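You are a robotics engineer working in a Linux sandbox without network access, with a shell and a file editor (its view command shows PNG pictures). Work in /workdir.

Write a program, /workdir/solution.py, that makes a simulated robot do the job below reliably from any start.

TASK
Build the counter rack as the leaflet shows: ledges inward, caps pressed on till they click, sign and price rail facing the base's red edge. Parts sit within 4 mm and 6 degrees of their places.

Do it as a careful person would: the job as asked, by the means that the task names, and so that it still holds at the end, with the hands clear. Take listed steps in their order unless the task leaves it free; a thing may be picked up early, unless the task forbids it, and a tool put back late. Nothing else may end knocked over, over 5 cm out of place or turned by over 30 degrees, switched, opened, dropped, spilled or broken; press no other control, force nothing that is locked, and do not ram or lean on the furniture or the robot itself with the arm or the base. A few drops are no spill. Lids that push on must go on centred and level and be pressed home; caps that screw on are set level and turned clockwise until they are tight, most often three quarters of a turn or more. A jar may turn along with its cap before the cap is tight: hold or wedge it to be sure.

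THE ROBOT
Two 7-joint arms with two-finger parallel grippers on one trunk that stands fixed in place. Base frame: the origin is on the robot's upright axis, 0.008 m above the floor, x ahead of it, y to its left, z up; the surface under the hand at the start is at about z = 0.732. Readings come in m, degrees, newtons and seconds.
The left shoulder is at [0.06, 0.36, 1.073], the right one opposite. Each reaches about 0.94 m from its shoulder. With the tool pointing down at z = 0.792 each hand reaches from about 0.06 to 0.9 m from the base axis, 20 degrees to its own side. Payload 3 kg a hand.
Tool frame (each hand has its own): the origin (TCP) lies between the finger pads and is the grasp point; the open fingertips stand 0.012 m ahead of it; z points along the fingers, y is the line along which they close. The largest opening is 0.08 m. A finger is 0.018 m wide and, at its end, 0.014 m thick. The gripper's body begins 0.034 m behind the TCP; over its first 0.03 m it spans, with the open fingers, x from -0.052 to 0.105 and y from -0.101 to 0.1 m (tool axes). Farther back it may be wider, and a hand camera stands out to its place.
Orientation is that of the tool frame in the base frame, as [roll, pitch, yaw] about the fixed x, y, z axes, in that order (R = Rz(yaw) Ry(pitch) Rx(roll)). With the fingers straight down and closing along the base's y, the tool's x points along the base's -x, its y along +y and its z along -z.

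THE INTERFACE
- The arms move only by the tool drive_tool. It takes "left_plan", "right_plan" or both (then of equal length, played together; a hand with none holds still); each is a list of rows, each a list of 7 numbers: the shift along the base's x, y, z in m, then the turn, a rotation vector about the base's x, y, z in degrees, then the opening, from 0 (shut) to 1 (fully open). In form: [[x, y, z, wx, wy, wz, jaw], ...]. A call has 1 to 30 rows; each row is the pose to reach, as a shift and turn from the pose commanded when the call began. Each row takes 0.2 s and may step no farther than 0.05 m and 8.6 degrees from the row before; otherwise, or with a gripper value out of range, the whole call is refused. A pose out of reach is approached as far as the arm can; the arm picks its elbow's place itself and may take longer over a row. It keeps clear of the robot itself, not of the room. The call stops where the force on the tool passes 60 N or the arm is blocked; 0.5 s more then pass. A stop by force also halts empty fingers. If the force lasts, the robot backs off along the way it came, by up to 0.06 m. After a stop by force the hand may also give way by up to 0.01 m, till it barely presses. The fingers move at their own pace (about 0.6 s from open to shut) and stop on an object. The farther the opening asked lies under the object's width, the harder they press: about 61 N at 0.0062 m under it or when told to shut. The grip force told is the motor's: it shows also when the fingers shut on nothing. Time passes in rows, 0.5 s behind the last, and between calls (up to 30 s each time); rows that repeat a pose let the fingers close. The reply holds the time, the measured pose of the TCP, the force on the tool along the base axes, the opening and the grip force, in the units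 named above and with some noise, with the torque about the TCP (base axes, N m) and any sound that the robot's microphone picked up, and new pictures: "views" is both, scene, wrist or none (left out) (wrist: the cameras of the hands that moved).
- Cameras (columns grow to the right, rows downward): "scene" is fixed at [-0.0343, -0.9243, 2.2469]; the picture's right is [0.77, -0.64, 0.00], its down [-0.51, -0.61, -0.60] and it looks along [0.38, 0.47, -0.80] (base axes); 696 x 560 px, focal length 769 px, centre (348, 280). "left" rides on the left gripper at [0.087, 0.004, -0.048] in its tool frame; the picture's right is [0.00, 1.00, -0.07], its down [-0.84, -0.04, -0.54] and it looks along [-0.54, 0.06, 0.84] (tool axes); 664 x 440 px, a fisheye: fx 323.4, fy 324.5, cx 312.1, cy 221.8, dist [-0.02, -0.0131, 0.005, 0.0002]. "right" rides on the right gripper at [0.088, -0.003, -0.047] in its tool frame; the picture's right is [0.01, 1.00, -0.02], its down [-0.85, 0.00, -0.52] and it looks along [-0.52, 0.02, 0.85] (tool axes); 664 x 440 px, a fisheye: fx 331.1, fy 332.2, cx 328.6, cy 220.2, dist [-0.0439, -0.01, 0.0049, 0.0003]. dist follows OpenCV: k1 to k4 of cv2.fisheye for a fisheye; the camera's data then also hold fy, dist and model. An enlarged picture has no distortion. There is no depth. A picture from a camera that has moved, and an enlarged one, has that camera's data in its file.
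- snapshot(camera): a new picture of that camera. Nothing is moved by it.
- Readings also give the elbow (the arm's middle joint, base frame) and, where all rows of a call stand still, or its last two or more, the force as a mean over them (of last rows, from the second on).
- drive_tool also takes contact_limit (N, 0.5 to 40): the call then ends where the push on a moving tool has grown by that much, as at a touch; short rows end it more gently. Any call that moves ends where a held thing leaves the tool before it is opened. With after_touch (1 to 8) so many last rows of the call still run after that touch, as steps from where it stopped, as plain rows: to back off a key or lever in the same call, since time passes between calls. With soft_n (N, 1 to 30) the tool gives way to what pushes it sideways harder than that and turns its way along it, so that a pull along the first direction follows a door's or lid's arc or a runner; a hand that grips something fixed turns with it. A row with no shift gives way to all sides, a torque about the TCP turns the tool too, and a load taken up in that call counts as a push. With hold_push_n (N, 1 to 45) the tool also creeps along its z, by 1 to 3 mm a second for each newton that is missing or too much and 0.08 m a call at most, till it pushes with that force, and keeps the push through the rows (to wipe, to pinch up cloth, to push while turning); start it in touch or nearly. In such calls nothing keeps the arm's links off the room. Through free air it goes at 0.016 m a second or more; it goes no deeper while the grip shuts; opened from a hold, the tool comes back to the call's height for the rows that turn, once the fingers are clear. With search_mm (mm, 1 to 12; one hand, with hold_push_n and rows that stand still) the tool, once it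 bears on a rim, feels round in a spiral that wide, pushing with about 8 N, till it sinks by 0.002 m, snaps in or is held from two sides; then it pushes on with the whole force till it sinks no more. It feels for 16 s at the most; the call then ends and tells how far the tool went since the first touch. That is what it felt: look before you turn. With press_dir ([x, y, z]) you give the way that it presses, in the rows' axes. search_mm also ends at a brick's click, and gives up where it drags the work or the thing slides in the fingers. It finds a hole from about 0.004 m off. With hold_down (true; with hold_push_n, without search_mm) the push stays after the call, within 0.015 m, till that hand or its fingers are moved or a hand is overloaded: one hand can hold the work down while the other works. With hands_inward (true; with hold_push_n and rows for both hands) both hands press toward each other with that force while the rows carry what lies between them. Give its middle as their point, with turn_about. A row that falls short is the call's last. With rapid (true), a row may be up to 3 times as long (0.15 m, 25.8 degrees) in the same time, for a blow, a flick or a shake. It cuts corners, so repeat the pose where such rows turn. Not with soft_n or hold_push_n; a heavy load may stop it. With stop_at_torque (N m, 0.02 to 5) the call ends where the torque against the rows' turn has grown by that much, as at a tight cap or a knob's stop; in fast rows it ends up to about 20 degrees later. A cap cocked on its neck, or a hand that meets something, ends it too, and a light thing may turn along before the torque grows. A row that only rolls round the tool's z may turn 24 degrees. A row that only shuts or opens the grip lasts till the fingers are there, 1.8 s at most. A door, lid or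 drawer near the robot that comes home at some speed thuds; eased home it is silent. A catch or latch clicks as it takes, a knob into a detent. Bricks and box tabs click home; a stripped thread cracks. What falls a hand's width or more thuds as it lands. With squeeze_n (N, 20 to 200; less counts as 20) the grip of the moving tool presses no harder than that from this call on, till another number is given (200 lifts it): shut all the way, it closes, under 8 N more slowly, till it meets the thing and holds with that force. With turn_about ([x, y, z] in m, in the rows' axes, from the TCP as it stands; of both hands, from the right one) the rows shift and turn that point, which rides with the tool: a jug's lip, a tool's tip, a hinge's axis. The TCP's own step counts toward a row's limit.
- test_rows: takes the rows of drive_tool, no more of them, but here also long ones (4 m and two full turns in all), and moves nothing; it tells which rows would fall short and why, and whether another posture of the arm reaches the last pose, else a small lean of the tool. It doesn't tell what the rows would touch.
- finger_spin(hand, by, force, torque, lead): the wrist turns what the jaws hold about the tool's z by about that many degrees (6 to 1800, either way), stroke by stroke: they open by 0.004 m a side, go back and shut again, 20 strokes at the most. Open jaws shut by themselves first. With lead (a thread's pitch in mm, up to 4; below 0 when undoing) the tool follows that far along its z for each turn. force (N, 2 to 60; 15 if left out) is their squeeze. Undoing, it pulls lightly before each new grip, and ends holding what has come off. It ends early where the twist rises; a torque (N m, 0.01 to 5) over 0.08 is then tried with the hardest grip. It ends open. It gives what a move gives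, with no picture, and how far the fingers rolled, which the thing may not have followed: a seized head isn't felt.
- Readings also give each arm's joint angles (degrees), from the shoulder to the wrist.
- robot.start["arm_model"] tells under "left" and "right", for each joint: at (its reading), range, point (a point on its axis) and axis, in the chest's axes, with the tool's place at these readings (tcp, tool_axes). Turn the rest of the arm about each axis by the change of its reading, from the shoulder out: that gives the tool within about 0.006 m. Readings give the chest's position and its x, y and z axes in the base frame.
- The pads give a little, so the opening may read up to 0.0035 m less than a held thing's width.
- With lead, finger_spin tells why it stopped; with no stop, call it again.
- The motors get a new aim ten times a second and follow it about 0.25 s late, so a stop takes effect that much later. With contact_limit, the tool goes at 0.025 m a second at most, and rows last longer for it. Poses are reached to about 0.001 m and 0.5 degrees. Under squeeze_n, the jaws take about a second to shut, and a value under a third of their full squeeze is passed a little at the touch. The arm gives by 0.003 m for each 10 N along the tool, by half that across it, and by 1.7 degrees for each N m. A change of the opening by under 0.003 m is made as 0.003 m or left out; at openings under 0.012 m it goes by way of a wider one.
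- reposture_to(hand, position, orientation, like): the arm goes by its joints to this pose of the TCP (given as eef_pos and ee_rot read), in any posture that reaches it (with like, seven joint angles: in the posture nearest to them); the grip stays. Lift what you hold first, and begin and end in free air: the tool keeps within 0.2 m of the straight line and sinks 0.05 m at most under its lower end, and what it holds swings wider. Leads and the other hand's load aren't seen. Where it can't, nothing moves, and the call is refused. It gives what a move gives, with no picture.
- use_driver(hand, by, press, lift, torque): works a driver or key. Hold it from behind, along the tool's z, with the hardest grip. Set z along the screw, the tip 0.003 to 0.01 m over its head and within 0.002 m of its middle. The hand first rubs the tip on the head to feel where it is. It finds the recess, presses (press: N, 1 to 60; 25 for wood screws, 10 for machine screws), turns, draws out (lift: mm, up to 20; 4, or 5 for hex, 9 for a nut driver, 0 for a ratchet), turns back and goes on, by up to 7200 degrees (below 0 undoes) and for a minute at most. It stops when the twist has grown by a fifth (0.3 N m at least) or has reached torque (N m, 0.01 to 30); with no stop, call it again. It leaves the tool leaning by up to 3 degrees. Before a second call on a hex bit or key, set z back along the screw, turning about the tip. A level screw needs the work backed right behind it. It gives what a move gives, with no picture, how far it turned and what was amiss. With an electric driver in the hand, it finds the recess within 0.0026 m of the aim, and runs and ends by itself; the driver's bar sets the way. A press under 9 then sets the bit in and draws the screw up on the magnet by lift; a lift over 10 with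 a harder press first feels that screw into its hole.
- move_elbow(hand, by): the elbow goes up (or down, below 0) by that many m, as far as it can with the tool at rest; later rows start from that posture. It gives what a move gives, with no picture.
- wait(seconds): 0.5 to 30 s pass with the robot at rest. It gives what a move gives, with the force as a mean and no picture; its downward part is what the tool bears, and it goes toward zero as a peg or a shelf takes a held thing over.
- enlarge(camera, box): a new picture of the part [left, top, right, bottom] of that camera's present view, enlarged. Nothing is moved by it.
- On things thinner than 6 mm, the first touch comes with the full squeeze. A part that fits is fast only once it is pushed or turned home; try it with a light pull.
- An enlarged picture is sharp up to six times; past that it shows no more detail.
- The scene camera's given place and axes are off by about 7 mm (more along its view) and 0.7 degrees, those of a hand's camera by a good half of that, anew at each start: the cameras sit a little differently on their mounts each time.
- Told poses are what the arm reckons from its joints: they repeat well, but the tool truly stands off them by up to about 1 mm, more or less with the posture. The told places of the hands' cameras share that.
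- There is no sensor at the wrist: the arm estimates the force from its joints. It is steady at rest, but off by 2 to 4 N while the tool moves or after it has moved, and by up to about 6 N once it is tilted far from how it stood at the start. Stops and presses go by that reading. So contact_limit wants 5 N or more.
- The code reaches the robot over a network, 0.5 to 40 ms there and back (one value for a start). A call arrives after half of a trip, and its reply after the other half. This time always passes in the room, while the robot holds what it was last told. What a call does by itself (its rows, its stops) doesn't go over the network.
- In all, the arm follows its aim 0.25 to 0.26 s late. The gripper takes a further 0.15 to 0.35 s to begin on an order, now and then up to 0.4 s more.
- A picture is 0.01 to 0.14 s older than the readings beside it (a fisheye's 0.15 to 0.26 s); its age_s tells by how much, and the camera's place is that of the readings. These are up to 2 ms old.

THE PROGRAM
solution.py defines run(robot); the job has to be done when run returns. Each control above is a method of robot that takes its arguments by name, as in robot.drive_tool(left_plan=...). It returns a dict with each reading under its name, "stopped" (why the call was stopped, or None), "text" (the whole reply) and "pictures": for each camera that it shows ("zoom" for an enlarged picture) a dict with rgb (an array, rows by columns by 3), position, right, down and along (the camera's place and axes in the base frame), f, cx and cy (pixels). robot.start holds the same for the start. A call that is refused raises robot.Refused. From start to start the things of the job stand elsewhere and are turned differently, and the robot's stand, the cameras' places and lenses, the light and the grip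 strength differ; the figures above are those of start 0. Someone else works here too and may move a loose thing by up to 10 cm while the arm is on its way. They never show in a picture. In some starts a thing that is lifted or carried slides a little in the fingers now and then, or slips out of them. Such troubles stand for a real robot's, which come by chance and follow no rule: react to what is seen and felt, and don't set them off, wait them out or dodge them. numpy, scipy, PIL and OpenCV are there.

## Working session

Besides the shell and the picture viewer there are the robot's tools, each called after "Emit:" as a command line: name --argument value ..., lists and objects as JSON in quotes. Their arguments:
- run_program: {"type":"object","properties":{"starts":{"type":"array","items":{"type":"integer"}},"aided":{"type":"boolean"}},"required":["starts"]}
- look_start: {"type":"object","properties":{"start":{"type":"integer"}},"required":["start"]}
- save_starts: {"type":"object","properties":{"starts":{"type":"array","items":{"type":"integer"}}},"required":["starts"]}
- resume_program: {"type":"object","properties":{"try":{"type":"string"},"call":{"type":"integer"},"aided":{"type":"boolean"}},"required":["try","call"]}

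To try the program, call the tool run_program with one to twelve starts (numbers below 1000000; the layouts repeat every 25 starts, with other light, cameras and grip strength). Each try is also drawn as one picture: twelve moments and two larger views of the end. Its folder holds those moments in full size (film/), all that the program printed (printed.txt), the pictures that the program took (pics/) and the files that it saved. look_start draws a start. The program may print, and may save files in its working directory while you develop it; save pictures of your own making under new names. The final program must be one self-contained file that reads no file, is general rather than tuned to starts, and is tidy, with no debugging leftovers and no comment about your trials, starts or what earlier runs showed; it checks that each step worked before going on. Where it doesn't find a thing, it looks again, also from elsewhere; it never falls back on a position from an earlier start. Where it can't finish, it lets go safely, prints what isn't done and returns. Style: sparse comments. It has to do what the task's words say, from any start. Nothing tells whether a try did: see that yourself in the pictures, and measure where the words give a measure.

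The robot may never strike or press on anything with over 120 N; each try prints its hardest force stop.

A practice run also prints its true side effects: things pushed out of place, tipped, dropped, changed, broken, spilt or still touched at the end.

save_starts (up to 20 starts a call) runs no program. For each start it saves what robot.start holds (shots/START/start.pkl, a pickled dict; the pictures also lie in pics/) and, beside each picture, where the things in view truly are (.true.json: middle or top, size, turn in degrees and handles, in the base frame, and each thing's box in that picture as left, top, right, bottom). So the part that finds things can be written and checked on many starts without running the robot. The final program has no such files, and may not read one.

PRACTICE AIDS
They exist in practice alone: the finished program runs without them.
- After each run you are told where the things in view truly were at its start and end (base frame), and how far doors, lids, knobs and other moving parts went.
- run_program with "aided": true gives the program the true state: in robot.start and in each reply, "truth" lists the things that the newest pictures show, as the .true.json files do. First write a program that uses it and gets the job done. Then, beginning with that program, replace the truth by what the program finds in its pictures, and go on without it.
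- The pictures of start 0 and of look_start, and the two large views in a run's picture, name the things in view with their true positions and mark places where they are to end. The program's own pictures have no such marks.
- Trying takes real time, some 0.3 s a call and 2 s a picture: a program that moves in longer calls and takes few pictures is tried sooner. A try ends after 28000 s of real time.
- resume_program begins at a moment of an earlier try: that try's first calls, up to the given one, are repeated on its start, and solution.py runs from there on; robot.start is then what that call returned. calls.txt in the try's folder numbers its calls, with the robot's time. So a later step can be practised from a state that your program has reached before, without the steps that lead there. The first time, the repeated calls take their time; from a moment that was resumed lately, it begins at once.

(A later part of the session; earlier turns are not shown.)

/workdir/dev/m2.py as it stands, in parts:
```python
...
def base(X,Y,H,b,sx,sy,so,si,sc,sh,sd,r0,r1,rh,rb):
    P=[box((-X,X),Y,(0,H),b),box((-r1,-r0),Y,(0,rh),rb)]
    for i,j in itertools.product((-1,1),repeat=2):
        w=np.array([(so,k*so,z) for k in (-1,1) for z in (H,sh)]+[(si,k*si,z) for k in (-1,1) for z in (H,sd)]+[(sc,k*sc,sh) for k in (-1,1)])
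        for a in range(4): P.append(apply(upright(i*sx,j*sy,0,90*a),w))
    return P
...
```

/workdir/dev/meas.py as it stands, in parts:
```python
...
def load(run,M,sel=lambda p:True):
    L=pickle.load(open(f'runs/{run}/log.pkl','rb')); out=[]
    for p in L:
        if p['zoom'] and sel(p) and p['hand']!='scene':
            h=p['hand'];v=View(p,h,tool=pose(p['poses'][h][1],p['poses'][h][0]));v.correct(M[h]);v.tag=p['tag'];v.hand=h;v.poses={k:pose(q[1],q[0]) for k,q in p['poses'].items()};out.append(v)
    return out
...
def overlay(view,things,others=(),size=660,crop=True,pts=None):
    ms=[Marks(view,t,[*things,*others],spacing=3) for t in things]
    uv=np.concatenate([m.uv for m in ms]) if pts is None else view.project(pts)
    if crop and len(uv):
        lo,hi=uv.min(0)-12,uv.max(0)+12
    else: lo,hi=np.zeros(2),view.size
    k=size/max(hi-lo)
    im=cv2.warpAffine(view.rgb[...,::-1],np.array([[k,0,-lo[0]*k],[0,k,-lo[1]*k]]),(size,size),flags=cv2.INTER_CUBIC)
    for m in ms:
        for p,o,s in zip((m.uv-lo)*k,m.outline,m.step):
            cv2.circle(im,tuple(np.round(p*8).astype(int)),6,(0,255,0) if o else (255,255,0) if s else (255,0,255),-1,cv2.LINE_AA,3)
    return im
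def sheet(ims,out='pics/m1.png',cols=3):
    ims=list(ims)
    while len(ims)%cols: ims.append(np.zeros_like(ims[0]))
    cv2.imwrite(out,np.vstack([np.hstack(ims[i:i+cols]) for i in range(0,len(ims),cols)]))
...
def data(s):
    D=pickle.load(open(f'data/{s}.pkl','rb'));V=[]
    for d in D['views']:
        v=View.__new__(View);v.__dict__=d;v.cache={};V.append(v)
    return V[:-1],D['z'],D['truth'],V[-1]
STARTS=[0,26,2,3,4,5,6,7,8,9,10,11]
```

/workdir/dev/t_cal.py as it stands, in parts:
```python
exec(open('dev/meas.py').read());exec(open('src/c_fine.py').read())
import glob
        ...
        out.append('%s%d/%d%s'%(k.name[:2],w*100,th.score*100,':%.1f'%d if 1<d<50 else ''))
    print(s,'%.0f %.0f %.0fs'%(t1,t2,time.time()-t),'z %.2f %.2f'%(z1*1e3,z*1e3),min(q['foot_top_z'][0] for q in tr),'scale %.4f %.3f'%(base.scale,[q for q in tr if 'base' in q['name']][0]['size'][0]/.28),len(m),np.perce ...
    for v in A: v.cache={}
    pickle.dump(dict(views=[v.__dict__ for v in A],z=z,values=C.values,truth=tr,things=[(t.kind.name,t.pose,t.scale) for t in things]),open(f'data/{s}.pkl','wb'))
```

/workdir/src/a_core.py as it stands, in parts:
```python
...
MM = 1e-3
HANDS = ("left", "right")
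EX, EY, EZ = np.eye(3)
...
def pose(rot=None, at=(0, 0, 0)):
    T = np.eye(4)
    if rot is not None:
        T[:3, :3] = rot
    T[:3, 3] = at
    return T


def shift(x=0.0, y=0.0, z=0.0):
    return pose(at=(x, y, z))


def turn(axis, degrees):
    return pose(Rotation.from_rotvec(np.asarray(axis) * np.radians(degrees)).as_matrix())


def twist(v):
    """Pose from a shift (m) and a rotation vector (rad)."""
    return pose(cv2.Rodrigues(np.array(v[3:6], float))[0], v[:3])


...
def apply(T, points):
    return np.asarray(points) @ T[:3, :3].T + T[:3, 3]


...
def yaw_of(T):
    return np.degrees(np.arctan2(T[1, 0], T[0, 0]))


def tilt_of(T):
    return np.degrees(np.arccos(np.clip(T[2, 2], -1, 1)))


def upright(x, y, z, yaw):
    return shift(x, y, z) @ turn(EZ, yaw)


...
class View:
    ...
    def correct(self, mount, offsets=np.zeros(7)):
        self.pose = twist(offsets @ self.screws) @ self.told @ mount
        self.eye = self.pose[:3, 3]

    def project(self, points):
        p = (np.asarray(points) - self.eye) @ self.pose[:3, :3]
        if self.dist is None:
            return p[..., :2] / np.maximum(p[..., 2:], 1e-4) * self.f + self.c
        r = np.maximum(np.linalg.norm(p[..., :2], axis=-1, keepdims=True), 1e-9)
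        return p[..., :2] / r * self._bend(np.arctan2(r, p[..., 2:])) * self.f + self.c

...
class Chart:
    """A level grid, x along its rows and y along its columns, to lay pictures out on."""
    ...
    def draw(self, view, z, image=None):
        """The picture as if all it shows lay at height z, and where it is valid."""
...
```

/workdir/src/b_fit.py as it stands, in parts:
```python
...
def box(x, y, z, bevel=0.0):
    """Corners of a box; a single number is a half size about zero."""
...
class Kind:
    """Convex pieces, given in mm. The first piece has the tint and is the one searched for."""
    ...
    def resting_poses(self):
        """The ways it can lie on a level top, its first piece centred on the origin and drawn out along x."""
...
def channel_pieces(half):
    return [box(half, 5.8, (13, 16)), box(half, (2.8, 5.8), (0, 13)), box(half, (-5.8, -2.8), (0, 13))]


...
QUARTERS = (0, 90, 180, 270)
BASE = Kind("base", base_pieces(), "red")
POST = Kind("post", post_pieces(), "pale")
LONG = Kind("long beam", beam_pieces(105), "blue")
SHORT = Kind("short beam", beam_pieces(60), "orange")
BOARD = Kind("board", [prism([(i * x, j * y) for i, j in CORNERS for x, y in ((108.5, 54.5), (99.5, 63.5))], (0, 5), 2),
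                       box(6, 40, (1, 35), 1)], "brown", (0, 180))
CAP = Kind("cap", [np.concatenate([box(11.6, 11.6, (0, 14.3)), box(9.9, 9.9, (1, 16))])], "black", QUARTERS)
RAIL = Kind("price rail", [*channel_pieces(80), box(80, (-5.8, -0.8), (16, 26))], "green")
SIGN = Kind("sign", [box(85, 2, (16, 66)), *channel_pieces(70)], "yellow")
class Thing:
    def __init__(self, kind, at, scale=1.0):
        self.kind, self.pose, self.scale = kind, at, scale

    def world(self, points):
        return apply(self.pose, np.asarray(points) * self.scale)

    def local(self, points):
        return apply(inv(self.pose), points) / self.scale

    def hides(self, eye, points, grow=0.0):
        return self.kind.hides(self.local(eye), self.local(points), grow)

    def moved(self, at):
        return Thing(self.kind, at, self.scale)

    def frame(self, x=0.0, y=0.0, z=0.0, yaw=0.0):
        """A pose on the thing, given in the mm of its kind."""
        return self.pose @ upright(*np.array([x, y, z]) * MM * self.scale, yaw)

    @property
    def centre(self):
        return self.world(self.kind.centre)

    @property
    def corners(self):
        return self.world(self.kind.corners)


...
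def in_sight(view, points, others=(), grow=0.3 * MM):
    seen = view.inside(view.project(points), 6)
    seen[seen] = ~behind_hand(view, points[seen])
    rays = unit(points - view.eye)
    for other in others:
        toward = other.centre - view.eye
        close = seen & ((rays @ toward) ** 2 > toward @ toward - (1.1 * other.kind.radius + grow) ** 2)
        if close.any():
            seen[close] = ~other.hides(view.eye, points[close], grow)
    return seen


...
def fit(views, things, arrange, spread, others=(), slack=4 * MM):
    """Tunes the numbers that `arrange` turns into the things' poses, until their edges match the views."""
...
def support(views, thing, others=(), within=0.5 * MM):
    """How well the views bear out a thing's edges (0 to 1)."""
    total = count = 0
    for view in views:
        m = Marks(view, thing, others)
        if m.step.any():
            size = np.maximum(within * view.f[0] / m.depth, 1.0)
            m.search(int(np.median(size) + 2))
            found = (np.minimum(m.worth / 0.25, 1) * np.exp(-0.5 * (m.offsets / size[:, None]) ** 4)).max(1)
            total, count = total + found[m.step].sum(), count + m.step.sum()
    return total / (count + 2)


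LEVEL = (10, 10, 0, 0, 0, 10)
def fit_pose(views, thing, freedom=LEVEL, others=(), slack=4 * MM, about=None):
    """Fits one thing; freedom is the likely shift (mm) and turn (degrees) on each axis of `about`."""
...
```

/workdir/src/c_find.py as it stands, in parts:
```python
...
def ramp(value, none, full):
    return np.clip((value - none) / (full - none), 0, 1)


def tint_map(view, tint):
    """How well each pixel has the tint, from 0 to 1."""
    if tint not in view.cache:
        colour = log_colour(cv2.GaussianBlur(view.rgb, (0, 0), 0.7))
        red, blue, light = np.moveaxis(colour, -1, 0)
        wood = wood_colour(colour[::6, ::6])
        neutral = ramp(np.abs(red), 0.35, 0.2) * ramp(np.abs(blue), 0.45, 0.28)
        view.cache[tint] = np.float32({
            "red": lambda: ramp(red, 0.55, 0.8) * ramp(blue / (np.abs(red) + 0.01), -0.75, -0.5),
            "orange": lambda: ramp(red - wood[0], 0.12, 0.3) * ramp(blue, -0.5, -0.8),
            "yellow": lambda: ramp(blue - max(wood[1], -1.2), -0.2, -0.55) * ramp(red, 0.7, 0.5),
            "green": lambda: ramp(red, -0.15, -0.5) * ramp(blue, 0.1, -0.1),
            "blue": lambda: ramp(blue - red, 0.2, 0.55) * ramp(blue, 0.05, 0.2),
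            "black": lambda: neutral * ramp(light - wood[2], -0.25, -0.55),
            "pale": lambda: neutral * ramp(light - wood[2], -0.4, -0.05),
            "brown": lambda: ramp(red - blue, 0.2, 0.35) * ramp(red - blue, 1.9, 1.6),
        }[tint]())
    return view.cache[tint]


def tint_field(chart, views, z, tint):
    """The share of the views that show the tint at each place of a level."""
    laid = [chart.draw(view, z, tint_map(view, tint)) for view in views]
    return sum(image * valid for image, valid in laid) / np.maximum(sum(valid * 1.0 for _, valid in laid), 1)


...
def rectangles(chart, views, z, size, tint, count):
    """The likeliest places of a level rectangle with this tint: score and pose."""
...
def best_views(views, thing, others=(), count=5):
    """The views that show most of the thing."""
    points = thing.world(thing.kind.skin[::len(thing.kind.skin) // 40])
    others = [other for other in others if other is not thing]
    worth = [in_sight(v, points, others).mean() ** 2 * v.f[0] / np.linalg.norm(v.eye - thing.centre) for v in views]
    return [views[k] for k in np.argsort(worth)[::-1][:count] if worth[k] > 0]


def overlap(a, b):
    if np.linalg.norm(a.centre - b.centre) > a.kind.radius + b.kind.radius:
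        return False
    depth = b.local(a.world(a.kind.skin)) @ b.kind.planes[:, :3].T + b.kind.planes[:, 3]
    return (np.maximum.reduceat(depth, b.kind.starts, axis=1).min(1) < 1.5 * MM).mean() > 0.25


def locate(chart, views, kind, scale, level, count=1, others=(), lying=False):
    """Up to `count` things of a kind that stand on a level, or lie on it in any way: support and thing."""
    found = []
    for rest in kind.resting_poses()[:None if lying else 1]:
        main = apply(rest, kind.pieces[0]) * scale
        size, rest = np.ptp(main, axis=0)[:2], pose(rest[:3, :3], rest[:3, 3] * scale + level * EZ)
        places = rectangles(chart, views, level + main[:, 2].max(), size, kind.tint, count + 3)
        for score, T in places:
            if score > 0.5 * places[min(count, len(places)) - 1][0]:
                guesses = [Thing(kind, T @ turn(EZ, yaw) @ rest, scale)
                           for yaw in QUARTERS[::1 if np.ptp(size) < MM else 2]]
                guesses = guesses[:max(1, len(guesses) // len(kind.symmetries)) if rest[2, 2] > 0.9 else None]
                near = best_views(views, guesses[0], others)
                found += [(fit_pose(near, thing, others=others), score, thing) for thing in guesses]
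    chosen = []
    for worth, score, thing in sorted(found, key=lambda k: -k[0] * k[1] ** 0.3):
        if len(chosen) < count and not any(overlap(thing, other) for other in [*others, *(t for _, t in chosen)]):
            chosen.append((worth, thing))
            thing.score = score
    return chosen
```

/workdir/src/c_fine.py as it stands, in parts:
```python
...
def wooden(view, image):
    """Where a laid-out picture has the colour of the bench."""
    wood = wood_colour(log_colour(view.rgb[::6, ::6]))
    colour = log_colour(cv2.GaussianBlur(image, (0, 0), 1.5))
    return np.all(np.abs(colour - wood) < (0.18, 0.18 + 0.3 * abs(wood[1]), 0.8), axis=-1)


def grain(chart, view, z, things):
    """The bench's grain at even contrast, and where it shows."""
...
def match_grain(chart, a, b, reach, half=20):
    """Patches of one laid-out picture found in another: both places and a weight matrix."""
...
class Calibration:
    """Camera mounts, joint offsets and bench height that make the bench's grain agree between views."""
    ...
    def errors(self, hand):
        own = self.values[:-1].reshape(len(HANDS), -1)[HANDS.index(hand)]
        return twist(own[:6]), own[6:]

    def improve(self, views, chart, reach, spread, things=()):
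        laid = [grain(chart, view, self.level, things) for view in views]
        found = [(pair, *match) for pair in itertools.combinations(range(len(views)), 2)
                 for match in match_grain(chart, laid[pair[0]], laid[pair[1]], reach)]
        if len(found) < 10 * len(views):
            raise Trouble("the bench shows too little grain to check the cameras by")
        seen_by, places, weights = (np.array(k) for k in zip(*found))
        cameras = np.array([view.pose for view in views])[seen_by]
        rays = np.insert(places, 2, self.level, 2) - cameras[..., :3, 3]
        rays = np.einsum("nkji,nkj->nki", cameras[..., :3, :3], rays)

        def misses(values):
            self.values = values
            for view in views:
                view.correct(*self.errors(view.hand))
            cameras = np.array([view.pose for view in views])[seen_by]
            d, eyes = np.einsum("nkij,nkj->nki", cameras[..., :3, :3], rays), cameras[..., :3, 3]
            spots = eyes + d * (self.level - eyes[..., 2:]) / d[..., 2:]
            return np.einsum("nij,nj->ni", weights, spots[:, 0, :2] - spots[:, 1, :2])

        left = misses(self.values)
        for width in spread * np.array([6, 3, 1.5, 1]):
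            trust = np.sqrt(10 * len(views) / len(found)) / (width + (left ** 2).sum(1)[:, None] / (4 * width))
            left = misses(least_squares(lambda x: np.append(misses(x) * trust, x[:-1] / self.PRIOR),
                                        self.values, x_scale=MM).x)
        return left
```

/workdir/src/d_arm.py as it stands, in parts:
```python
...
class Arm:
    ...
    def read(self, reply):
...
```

```bash
cd /workdir && cat > dev/t.py <<'E'
exec(open('dev/meas.py').read());exec(open('src/c_fine.py').read())
KINDS={k.name:k for k in (BASE,POST,LONG,SHORT,BOARD,CAP,RAIL,SIGN)}
for s in map(int,sys.argv[1:]):
    V,z,tr,_=data(s);D=pickle.load(open(f'data/{s}.pkl','rb'));things=[Thing(KINDS[n],T,c) for n,T,c in D['things']]
    C=Calibration(z);C.values=D['values'];chart=Chart((.44,-.7),(1.0,.65),.0008)
    laid = [grain(chart, view, z, things) for view in V]
    found = [(pair, *match) for pair in itertools.combinations(range(len(V)), 2) for match in match_grain(chart, laid[pair[0]], laid[pair[1]], 4)]
    sb, places, weights = (np.array(k) for k in zip(*found))
    cam = np.array([v.pose for v in V])[sb]
    rays = np.einsum("nkji,nkj->nki", cam[..., :3, :3], np.insert(places, 2, z, 2) - cam[..., :3, 3]);rays/=rays[...,2:]
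    hand=np.array([HANDS.index(v.hand) for v in V])[sb]
    def misses(x):
        C.values=x[:27];L=x[27:35].reshape(2,4)[hand];P=x[35:].reshape(-1,6)
        for v in V: v.correct(*C.errors(v.hand))
        cam=np.array([v.pose@(twist(P[i]) if len(P) else np.eye(4)) for i,v in enumerate(V)])[sb]
        r=rays.copy();r2=(r[...,:2]**2).sum(-1,keepdims=True);r[...,:2]=r[...,:2]*(1+L[...,:1]+L[...,1:2]*r2)+L[...,2:]
        d,e=np.einsum("nkij,nkj->nki",cam[...,:3,:3],r),cam[...,:3,3];sp=e+d*(C.level-e[...,2:])/d[...,2:]
        return np.einsum("nij,nj->ni",weights,sp[:,0,:2]-sp[:,1,:2])
    for name,lp,pv in (('plain',[1e-7]*4,None),('f',[.01,1e-7,1e-7,1e-7],None),('lens',[.01]*4,None),('views',[1e-7]*4,[.2e-3]*3+[.5e-3]*3),('both',[.01]*4,[.2e-3]*3+[.5e-3]*3)):
        prior=np.r_[C.PRIOR,1e3,lp,lp,np.tile(pv,len(V)) if pv else []];x=np.r_[D['values'],np.zeros(len(prior)-27)]
        for w in (.3e-3,.2e-3):
            left=misses(x);trust=(1 if pv else np.sqrt(160/len(found)))/(w+(left**2).sum(1)[:,None]/(4*w))
            x=least_squares(lambda x:np.append(misses(x)*trust,x/prior),x,x_scale=MM,max_nfev=3).x
        m=misses(x);print(s,name,np.percentile(np.linalg.norm(m,axis=1),[50,90])*1e3,'z %.2f'%(x[26]*1e3),x[27:35]*1e3,x[:3]*1e3,x[13:16]*1e3, x[35:].reshape(-1,6).std(0)*1e3 if pv else '')
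E
export OMP_NUM_THREADS=1 OPENBLAS_NUM_THREADS=1; python3 dev/t.py 9 0 > /tmp/a & python3 dev/t.py 2 10 > /tmp/b; wait; cat /tmp/a /tmp/b; cat runs/009_start9/pics/*04_zoom.json
```

```text
9 plain [0.18 0.42] z 739.73 [-0.  0. -0.  0.  0. -0. -0. -0.] [-1.93 -0.62 -0.53] [2.2  4.24 0.16] 
9 f [0.18 0.42] z 739.73 [-0.22  0.   -0.    0.    0.26 -0.   -0.   -0.  ] [-1.93 -0.65 -0.62] [2.21 4.27 0.27] 
9 lens [0.17 0.39] z 739.75 [ 1.5   0.94 -0.79  1.6  -0.55 -0.13 -0.47 -0.66] [-1.85 -0.63  0.21] [ 2.25  4.28 -0.1 ] 
9 views [0.08 0.22] z 739.77 [-0.  0.  0.  0. -0.  0. -0.  0.] [-2.14 -0.06 -0.34] [1.93 4.07 0.06] [0.11 0.11 0.11 0.44 0.52 0.34]
9 both [0.08 0.23] z 739.71 [-0.57  0.16  0.24 -0.04  0.07  0.14 -0.02  0.3 ] [-2.22 -0.12 -0.56] [1.94 3.97 0.15] [0.11 0.11 0.11 0.44 0.53 0.34]
0 plain [0.12 0.31] z 732.29 [ 0.  0. -0. -0. -0.  0.  0.  0.] [-2.8   1.21  8.47] [ 4.16 -1.98 -5.23] 
0 f [0.12 0.31] z 732.29 [ 0.77  0.   -0.   -0.   -0.5   0.    0.    0.  ] [-2.78  1.3   8.76] [ 4.16 -2.02 -5.44] 
0 lens [0.12 0.29] z 732.29 [ 0.05  1.03 -0.37 -0.06  0.3   0.27  0.55  1.05] [-2.71  1.26  8.64] [ 4.03 -2.05 -5.09] 
0 views [0.07 0.22] z 732.61 [-0.  0.  0.  0. -0.  0.  0.  0.] [-2.62  1.33  8.27] [ 4.17 -1.6  -5.43] [0.07 0.11 0.07 0.17 0.34 0.17]
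0 both [0.07 0.22] z 732.38 [0.05 0.25 0.07 0.12 0.49 0.41 0.35 0.71] [-2.68  1.24  8.35] [ 4.07 -1.85 -5.09] [0.07 0.1  0.07 0.15 0.33 0.17]
2 plain [0.16 0.35] z 737.03 [ 0.  0.  0. -0.  0.  0.  0. -0.] [-7.81  1.42  0.1 ] [ 2.04  0.15 -0.45] 
2 f [0.15 0.35] z 737.03 [ 1.64  0.    0.   -0.    0.32  0.    0.    0.  ] [-7.8   1.57  0.8 ] [ 2.04  0.18 -0.34] 
2 lens [0.15 0.35] z 737.01 [ 0.84  0.32  0.31 -0.48  0.45  0.32  1.08  0.06] [-7.84  1.57  0.56] [ 1.85  0.17 -0.24] 
2 views [0.05 0.16] z 736.24 [-0.  0.  0.  0. -0.  0.  0.  0.] [-7.73  1.2   0.39] [ 2.21  0.14 -0.15] [0.1  0.06 0.14 0.31 0.32 0.2 ]
2 both [0.05 0.16] z 736.33 [-0.68  0.37  0.46 -0.35 -0.01  0.15  0.1   0.09] [-7.9   1.26 -0.04] [ 2.19  0.15 -0.25] [0.1  0.06 0.13 0.32 0.33 0.2 ]
10 plain [0.15 0.39] z 736.89 [ 0. -0.  0. -0.  0. -0.  0. -0.] [-0.57  1.57  0.57] [ 0.27 -2.56  2.36] 
10 f [0.15 0.39] z 736.91 [ 0.71 -0.    0.   -0.    1.1  -0.    0.   -0.  ] [-0.57  1.64  0.83] [ 0.27 -2.49  2.77] 
10 lens [0.13 0.36] z 736.91 [-0.78 -0.2   1.04 -1.33  0.12 -0.86  1.11 -0.88] [-0.74  1.7   0.28] [ 0.04 -2.41  2.24] 
10 views [0.05 0.21] z 736.23 [-0.  0.  0.  0.  0.  0.  0. -0.] [-0.43  1.19  0.71] [ 0.49 -2.5   2.43] [0.11 0.12 0.15 0.26 0.43 0.23]
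10 both [0.05 0.21] z 736.30 [ 0.12  0.08  0.41  0.17 -0.57  0.04  0.17 -0.46] [-0.57  1.16  0.69] [ 0.45 -2.41  2.12] [0.11 0.12 0.15 0.27 0.41 0.22]cat: 'runs/009_start9/pics/*04_zoom.json': No such file or directory
```

```bash
cd /workdir && python3 - <<'E'
s=open('src/c_fine.py').read()
i=s.index('        def misses(values):')
s=s[:i]+'''        known = len(self.values)
        prior = np.concatenate([self.PRIOR, [1], np.tile([0.15 * MM] * 3 + [4e-4] * 3, len(views))])
        x = np.append(self.values, np.zeros(6 * len(views)))
        for width in spread * np.array([20, 10, 6, 3, 2, 1.5, 1, 1, 1]):
            twists = np.zeros((len(views), len(x), 6))
            for k, view in enumerate(views):
                axes, first = view.pose[:3, :3].T, 13 * HANDS.index(view.hand)
                own = np.block([[axes, 0 * axes], [np.cross(view.eye, axes), axes]])
                twists[k, first:first + 13] = np.vstack([own, view.screws])
                twists[k, known + 6 * k:known + 6 * k + 6] = own
            twists[:, known - 1, 2] = -1
            cameras = np.array([view.pose for view in views])[seen_by]
            d, eyes = np.einsum("nkij,nkj->nki", cameras[..., :3, :3], rays), cameras[..., :3, 3]
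            spots = eyes + d * (self.level - eyes[..., 2:]) / d[..., 2:]
            miss = np.einsum("nij,nj->ni", weights, spots[:, 0, :2] - spots[:, 1, :2])
            slopes = np.zeros((len(miss), 2, len(views), 6))
            for k, sign in enumerate((1, -1)):
                along = np.concatenate([weights, -weights @ (d[:, k, :2] / d[:, k, 2:])[..., None]], axis=2)
                slopes[np.arange(len(miss)), :, seen_by[:, k]] = sign * np.dstack(
                    [along, np.cross(spots[:, k, None], along)])
            trust = np.repeat(1 / (width + (miss ** 2).sum(1) / (4 * width)), 2)
            slopes = trust[:, None] * slopes.reshape(len(trust), -1) @ np.concatenate(twists, axis=1).T
            x -= np.linalg.solve(slopes.T @ slopes + np.diag(prior ** -2),
                                 slopes.T @ (trust * miss.ravel()) + x / prior ** 2)
            self.values = x[:known]
            for view, own in zip(views, x[known:].reshape(-1, 6)):
                mount, offsets = self.errors(view.hand)
                view.correct(mount @ twist(own), offsets)
'''
s=s.replace("rays)\n\n        known","rays)\n        known")
open('src/c_fine.py','w').write(s)
s=open('dev/t_cal.py').read()
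s=s.replace(",len(m),np.percentile(np.linalg.norm(m,axis=1),[50,90])*1e3,'\\n  ',*out)",",*[o for o in out if ':' in o or int(o[2:4])<60 or int(o[5:].split(':')[0])<20])")
open('dev/t_cal.py','w').write(s)
s=open('src/c_find.py').read()
s=s.replace('''        }[tint]())
''','''        }[tint]())
        if tint in ("green", "yellow"):
            print_size = int(0.012 * view.f[0] / 0.35)
            view.cache[tint] = cv2.morphologyEx(view.cache[tint], cv2.MORPH_CLOSE, np.ones((print_size,) * 2))
''')
open('src/c_find.py','w').write(s)
E
export OMP_NUM_THREADS=1 OPENBLAS_NUM_THREADS=1; python3 dev/t_cal.py 0 26 2 3 4 5 > /tmp/a & python3 dev/t_cal.py 6 7 8 9 10 11 > /tmp/b; wait; cat /tmp/a /tmp/b
cat >> dev/meas.py <<'E'
KINDS={k.name:k for k in (BASE,POST,LONG,SHORT,BOARD,CAP,RAIL,SIGN)}
def things_of(s): return [Thing(KINDS[n],T,c) for n,T,c in pickle.load(open(f'data/{s}.pkl','rb'))['things']]
E
cat > dev/t.py <<'E'
exec(open('dev/meas.py').read())
V,z,tr,_=data(11);T=things_of(11);P=[t for t in T if t.kind in(POST,SHORT)]
sheet([overlay(v,P,T) for v in best_views(V,P[-1],T,3)])
E
python3 dev/t.py
```

```text
0 1 8 12s z 732.72 732.48 0.732 scale 1.0019 1.004 pr61/8:1.0
26 1 8 13s z 747.11 746.50 0.746 scale 0.9785 0.979
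2 1 8 12s z 738.13 736.16 0.736 scale 0.9604 0.961 po76/62:9.7 pr81/61:1.5
3 1 8 12s z 738.79 737.26 0.737 scale 0.9819 0.982 si69/57:4.5
4 1 7 12s z 737.91 736.53 0.736 scale 1.0114 1.014 po75/71:10.5 pr60/14:5.1
5 1 8 13s z 749.38 748.58 0.748 scale 1.0170 1.018 pr86/64:1.3
6 1 8 13s z 742.55 741.17 0.741 scale 0.9838 0.986 pr64/16
7 1 8 13s z 745.32 743.45 0.744 scale 0.9656 0.968 pr76/4:14.1
8 1 8 13s z 739.90 739.24 0.738 scale 0.9403 0.943 pr91/64:1.2
9 1 7 12s z 739.69 739.77 0.739 scale 1.0197 1.021 sh90/59:1.6 sh82/36:1.5
10 1 8 13s z 737.46 736.17 0.737 scale 0.9657 0.968 pr77/14:2.7
11 1 8 13s z 748.52 747.63 0.747 scale 1.0113 1.014 sh49/22:2.8 po74/50:1.1 po41/41 po38/41Traceback (most recent call last):
  File "/workdir/dev/t.py", line 3, in <module>
    sheet([overlay(v,P,T) for v in best_views(V,P[-1],T,3)])
           ~~~~~~~^^^^^^^
  File "<string>", line 25, in overlay
AttributeError: 'Marks' object has no attribute 'outline'
```

View /workdir/pics/m1.png

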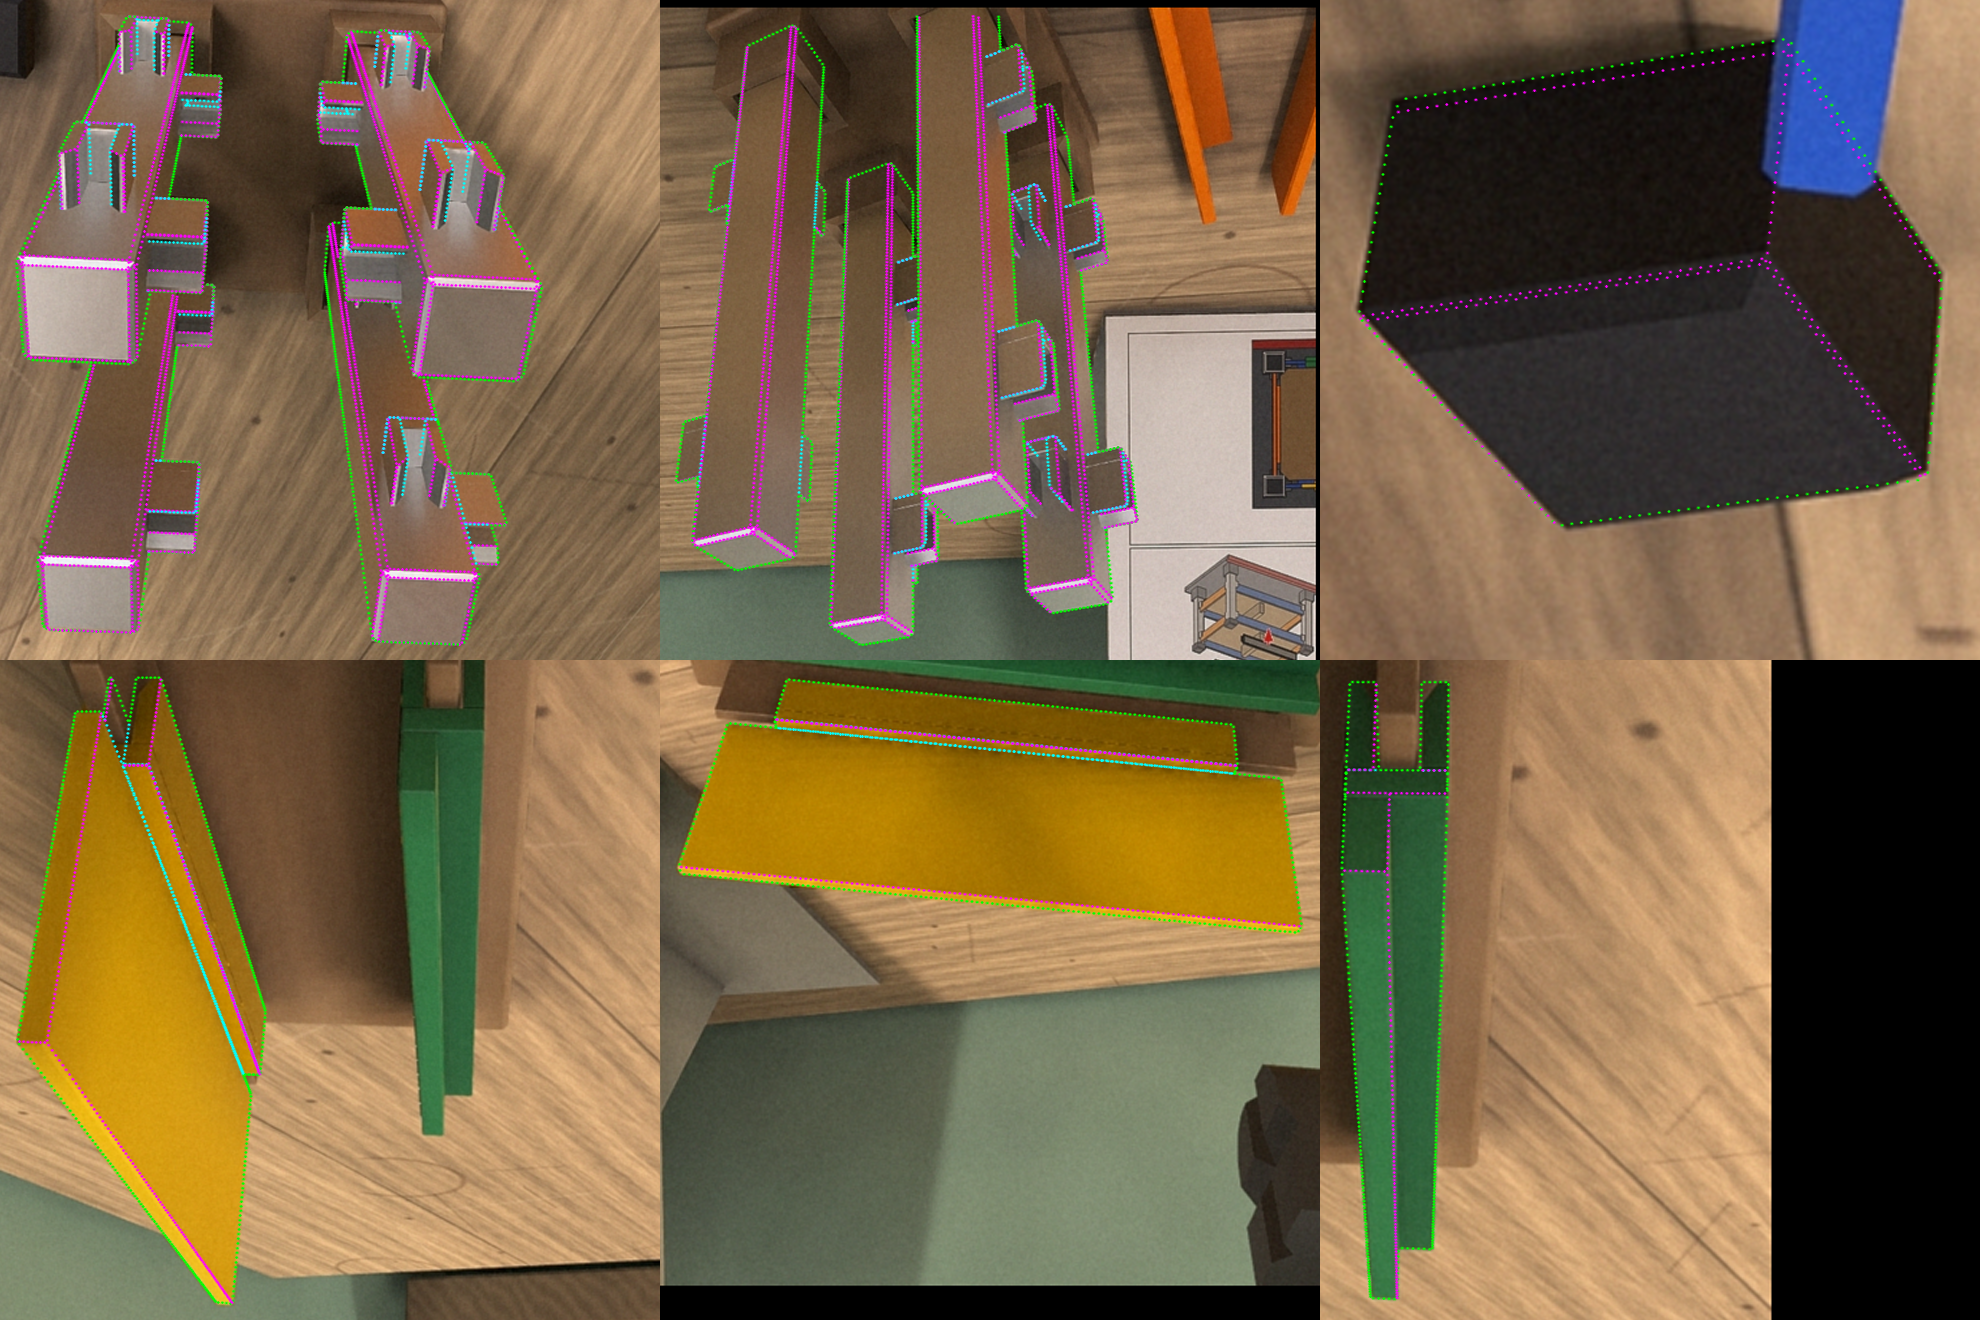

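```bash
cd /workdir && sed -i 's/for p,o,s in zip((m.uv-lo)\*k,m.outline,m.step)/for p,o,s in zip((m.uv-lo)*k,m.step,m.step)/' dev/meas.py; cat > dev/t.py <<'E'
exec(open('dev/meas.py').read())
V,z,tr,_=data(11);T=things_of(11);P=[t for t in T if t.kind in(POST,SHORT)]
ims=[overlay(v,P,T,500) for v in best_views(V,P[-1],T,2)]
for s in (7,):
  V,z,tr,_=data(s);T=things_of(s);P=T[-2:]
  ims+=[overlay(v,P[1:],T,500,pts=np.vstack([p.corners for p in P])) for v in best_views(V,P[0],T,2)]
sheet(ims,cols=4)
E
python3 dev/t.py
```

```text
(no output)
```

View /workdir/pics/m1.png

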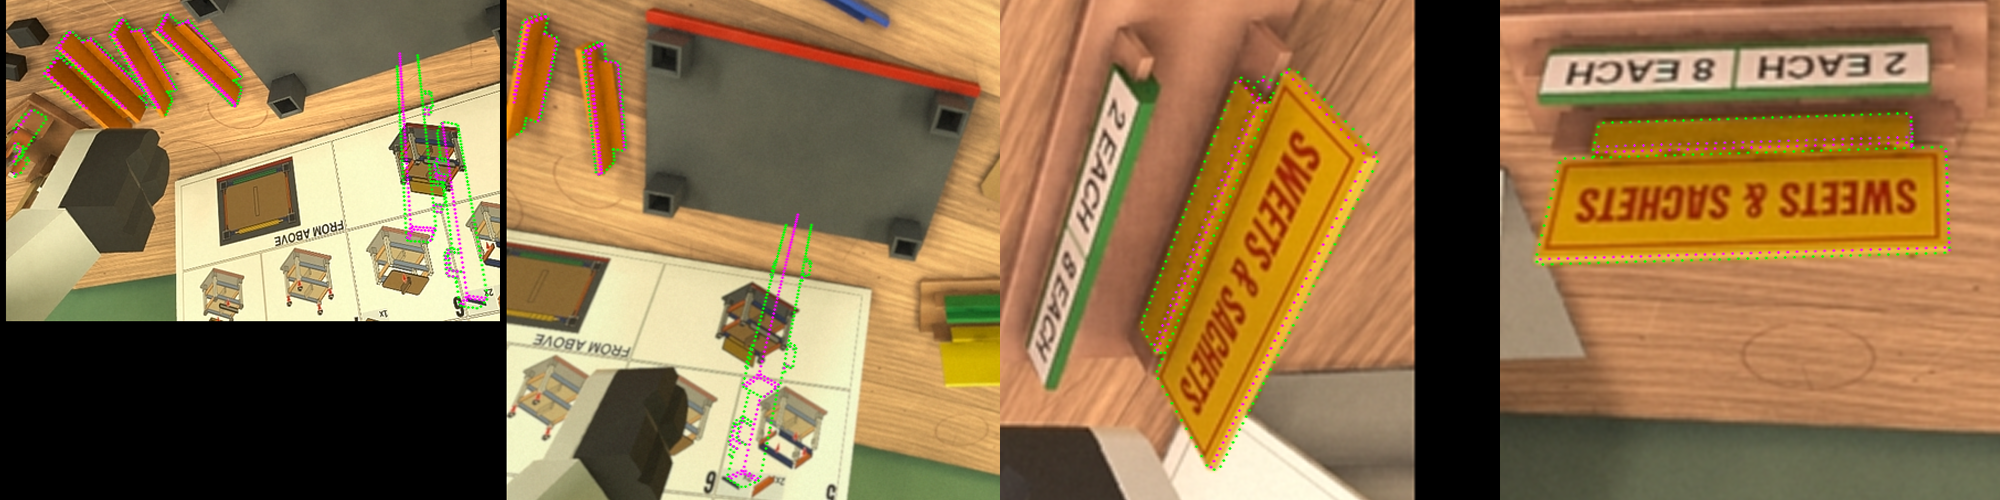

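```bash
cd /workdir && python3 - <<'E'
s=open('src/b_fit.py').read()
s=s.replace('[*channel_pieces(80), box(80, (-5.8, -0.8), (16, 26))]','[box(80, (-5.8, -0.8), (16, 26)), *channel_pieces(80)]')
s=s.replace('''            total, count = total + found[m.step].sum(), count + m.step.sum()
    return total / (count + 2)''','''            weight = m.step / np.bincount(m.edge)[m.edge] ** 0.6
            total, count = total + found @ weight, count + weight.sum()
    return total / (count + 0.5)''')
s=s.replace("(1.1 * other.kind.radius + grow)","(other.radius + 2 * grow)")
s=s.replace('''    @property
    def corners(self):''','''    @property
    def radius(self):
        return self.kind.radius * np.max(self.scale)

    @property
    def corners(self):''')
s=s.replace('''"yellow")
''','''"yellow")
LEAFLET = Kind("leaflet", [box((0, 6), 210, (0, 400))])
''')
open('src/b_fit.py','w').write(s)
s=open('src/c_find.py').read()
s=s.replace('''        if tint in ("green", "yellow"):
            print_size = int(0.012 * view.f[0] / 0.35)
            view.cache[tint] = cv2.morphologyEx(view.cache[tint], cv2.MORPH_CLOSE, np.ones((print_size,) * 2))
''','''        if tint in ("green", "yellow"):
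            view.cache[tint] = cv2.dilate(view.cache[tint], np.ones((int(view.f[0] / 200) * 2 + 1,) * 2))
''')
s=s.replace("a.kind.radius + b.kind.radius","a.radius + b.radius")
i=s.index('def locate(')
s=s[:i]+'''def best_fit(views, guesses, freedom=LEVEL, others=(), slack=4 * MM):
    return max(((fit_pose(views, thing, freedom, others, slack), thing) for thing in guesses), key=lambda k: k[0])


def locate(chart, views, kind, scale, level, count=1, others=(), lying=False):
    """Up to `count` things of a kind that stand on a level, or that lie on it in any way."""
    places = []
    for rest in kind.resting_poses()[:None if lying else 1]:
        main = apply(rest, kind.pieces[0]) * scale
        size, rest = np.ptp(main, axis=0)[:2], pose(rest[:3, :3], rest[:3, 3] * scale + level * EZ)
        yaws = QUARTERS[::1 if np.ptp(size) < MM else 2]
        yaws = yaws[:len(yaws) // len(kind.symmetries)] if abs(rest[2, 2]) > 0.99 else yaws
        places += [(score, T, [turn(EZ, yaw) @ rest for yaw in yaws])
                   for score, T in rectangles(chart, views, level + main[:, 2].max(), size, kind.tint, count + 20)]
    found, tries = [], 0
    for _, T, rests in sorted(places, key=lambda k: -k[0]):
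        known = [*others, *found]
        guesses = [Thing(kind, T @ rest, scale) for rest in rests]
        if any(overlap(guesses[0], other) for other in known):
            continue
        near = best_views(views, guesses[0], known)
        worth, thing = best_fit(near, guesses, others=known)
        if worth < 0.8:
            jogs = [shift(x * MM, y * MM) for x, y in ((0, 0), (7, 0), (-7, 0), (0, 4), (0, -4))]
            worth, thing = best_fit(near, [Thing(kind, T @ jog @ rest, scale) for jog in jogs for rest in rests],
                                    others=known)
        thing.score = worth
        if worth > 0.55 and not any(overlap(thing, other) for other in known):
            found.append(thing)
        else: print('rejected',kind.name,round(worth,2),T[:2,3])
        tries += 1
        if len(found) == count or tries > count + 5:
            break
    return found


def size_up(views, base, level):
    """Fits the base's place and the scale that all parts share."""
    for slack in (10 * MM, 2 * MM):
        T, scale = upright(*base.pose[:2, 3], level, yaw_of(base.pose)), base.scale

        def arrange(x):
            base.pose, base.scale = T @ twist([x[0], x[1], 0, 0, 0, x[2]]), scale + x[3]

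        fit(best_views(views, base, count=8), [base], arrange, (0.01, 0.01, 0.1, 0.05), slack=slack)


def largest_patch(chart, mask):
    labels, count = ndimage.label(ndimage.binary_opening(mask, iterations=2))
    return chart.xy[labels == 1 + np.argmax(np.bincount(labels.ravel(), minlength=2)[1:])]


def find_leaflet(views, level):
    chart = Chart((0.8, -0.6), (1.15, 0.6), 2 * MM)
    paper = ndimage.binary_closing(tint_field(chart, views, level + 5 * MM, "white") > 0.75, iterations=2)
    patch = largest_patch(chart, paper)
    if len(patch) < 500:
        return []
    outline = cv2.approxPolyDP(cv2.convexHull(np.float32(patch)), 6 * MM, True)[:, 0]
    a, b = max(zip(outline, np.roll(outline, -1, 0)), key=lambda ends: ends[0][1] - ends[1][1])
    foot = upright(*(a + b) / 2, level, np.degrees(np.arctan2(*(a - b)[::-1])) - 90)
    return [Thing(LEAFLET, foot @ turn(EY, 25), np.array([1, np.linalg.norm(a - b) / 0.42, 1]))]


def find_bench(views, level):
    """The sides of the bench top, as rows of outward normal and offset."""
    chart = Chart((0.4, -0.85), (1.0, 0.8), 4 * MM)
    laid = [(view, *chart.draw(view, level)) for view in views]
    seen = sum(valid * 1.0 for _, _, valid in laid)
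    wood = sum(valid * 1.0 * wooden(view, image) for view, image, valid in laid)
    return ConvexHull(largest_patch(chart, (seen > 1) & (wood > 0.7 * seen))).equations
'''
s=s.replace('''            "brown"''','''            "white": lambda: neutral * ramp(light - wood[2], 0.0, 0.15),
            "brown"''')
open('src/c_find.py','w').write(s)
E
cat > dev/t.py <<'E'
exec(open('dev/meas.py').read());exec(open('src/c_fine.py').read())
ims=[]
for s in STARTS:
    V,z,tr,S=data(s);L=find_leaflet(V,z)[0];B=find_bench(V,z)
    res=[]
    for lean in range(-15,16,5):
        t=L.moved(L.pose@turn(EY,lean));res.append((fit_pose(V,t,(5,3,0,0,3,1),about=t.pose,slack=8*MM),tilt_of(t.pose),t))
    w,ln,t=max(res,key=lambda k:k[0])
    print(s,L.pose[:2,3],yaw_of(L.pose).round(),L.scale[1]*420,'fit',round(w,2),ln.round(1),t.pose[:2,3])
    im=np.ascontiguousarray(S.rgb[...,::-1])
    cv2.polylines(im,[cv2.convexHull(np.int32(S.project(t.corners)))],True,(0,0,255),2)
    ch=Chart((.3,-1),(1.1,.9),.005);P=ch.xy[(ch.xy@B[:,:2].T+B[:,2]).max(-1)<0]
    cv2.polylines(im,[cv2.convexHull(np.int32(S.project(np.insert(P,2,z,1))))],True,(0,255,0),2)
    ims.append(cv2.resize(im,None,fx=.47,fy=.47,interpolation=cv2.INTER_AREA))
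sheet(ims,cols=6)
E
python3 dev/t.py
```

```text
0 [ 0.94 -0.05] -4.0 336.71945571899414 fit 0.66 27.7 [ 0.94 -0.06]
26 [0.96 0.03] 2.0 402.24371910095215 fit 0.71 31.1 [0.96 0.03]
2 [1.   0.07] 3.0 430.6692695617676 fit 0.73 32.1 [1.   0.07]
3 [1.01 0.05] -4.0 378.7611222267151 fit 0.71 20.0 [1.01 0.05]
4 [0.92 0.05] 2.0 370.19455432891846 fit 0.64 20.4 [0.92 0.06]
5 [0.97 0.16] 5.0 391.47924542427063 fit 0.68 27.2 [0.97 0.15]
6 [0.98 0.1 ] 12.0 309.1277861595154 fit 0.63 26.5 [0.98 0.1 ]
7 [ 1.   -0.05] 8.0 349.04444575309753 fit 0.63 23.7 [ 1.01 -0.05]
8 [ 0.96 -0.07] -0.0 290.0068795681 fit 0.72 28.6 [ 0.96 -0.07]
9 [ 0.97 -0.11] 4.0 431.04522943496704 fit 0.73 24.7 [ 0.98 -0.11]
10 [ 0.97 -0.1 ] -1.0 420.0428581237793 fit 0.61 19.8 [ 0.97 -0.09]
11 [ 0.95 -0.16] 3.0 440.76756477355957 fit 0.73 31.6 [ 0.95 -0.15]
```

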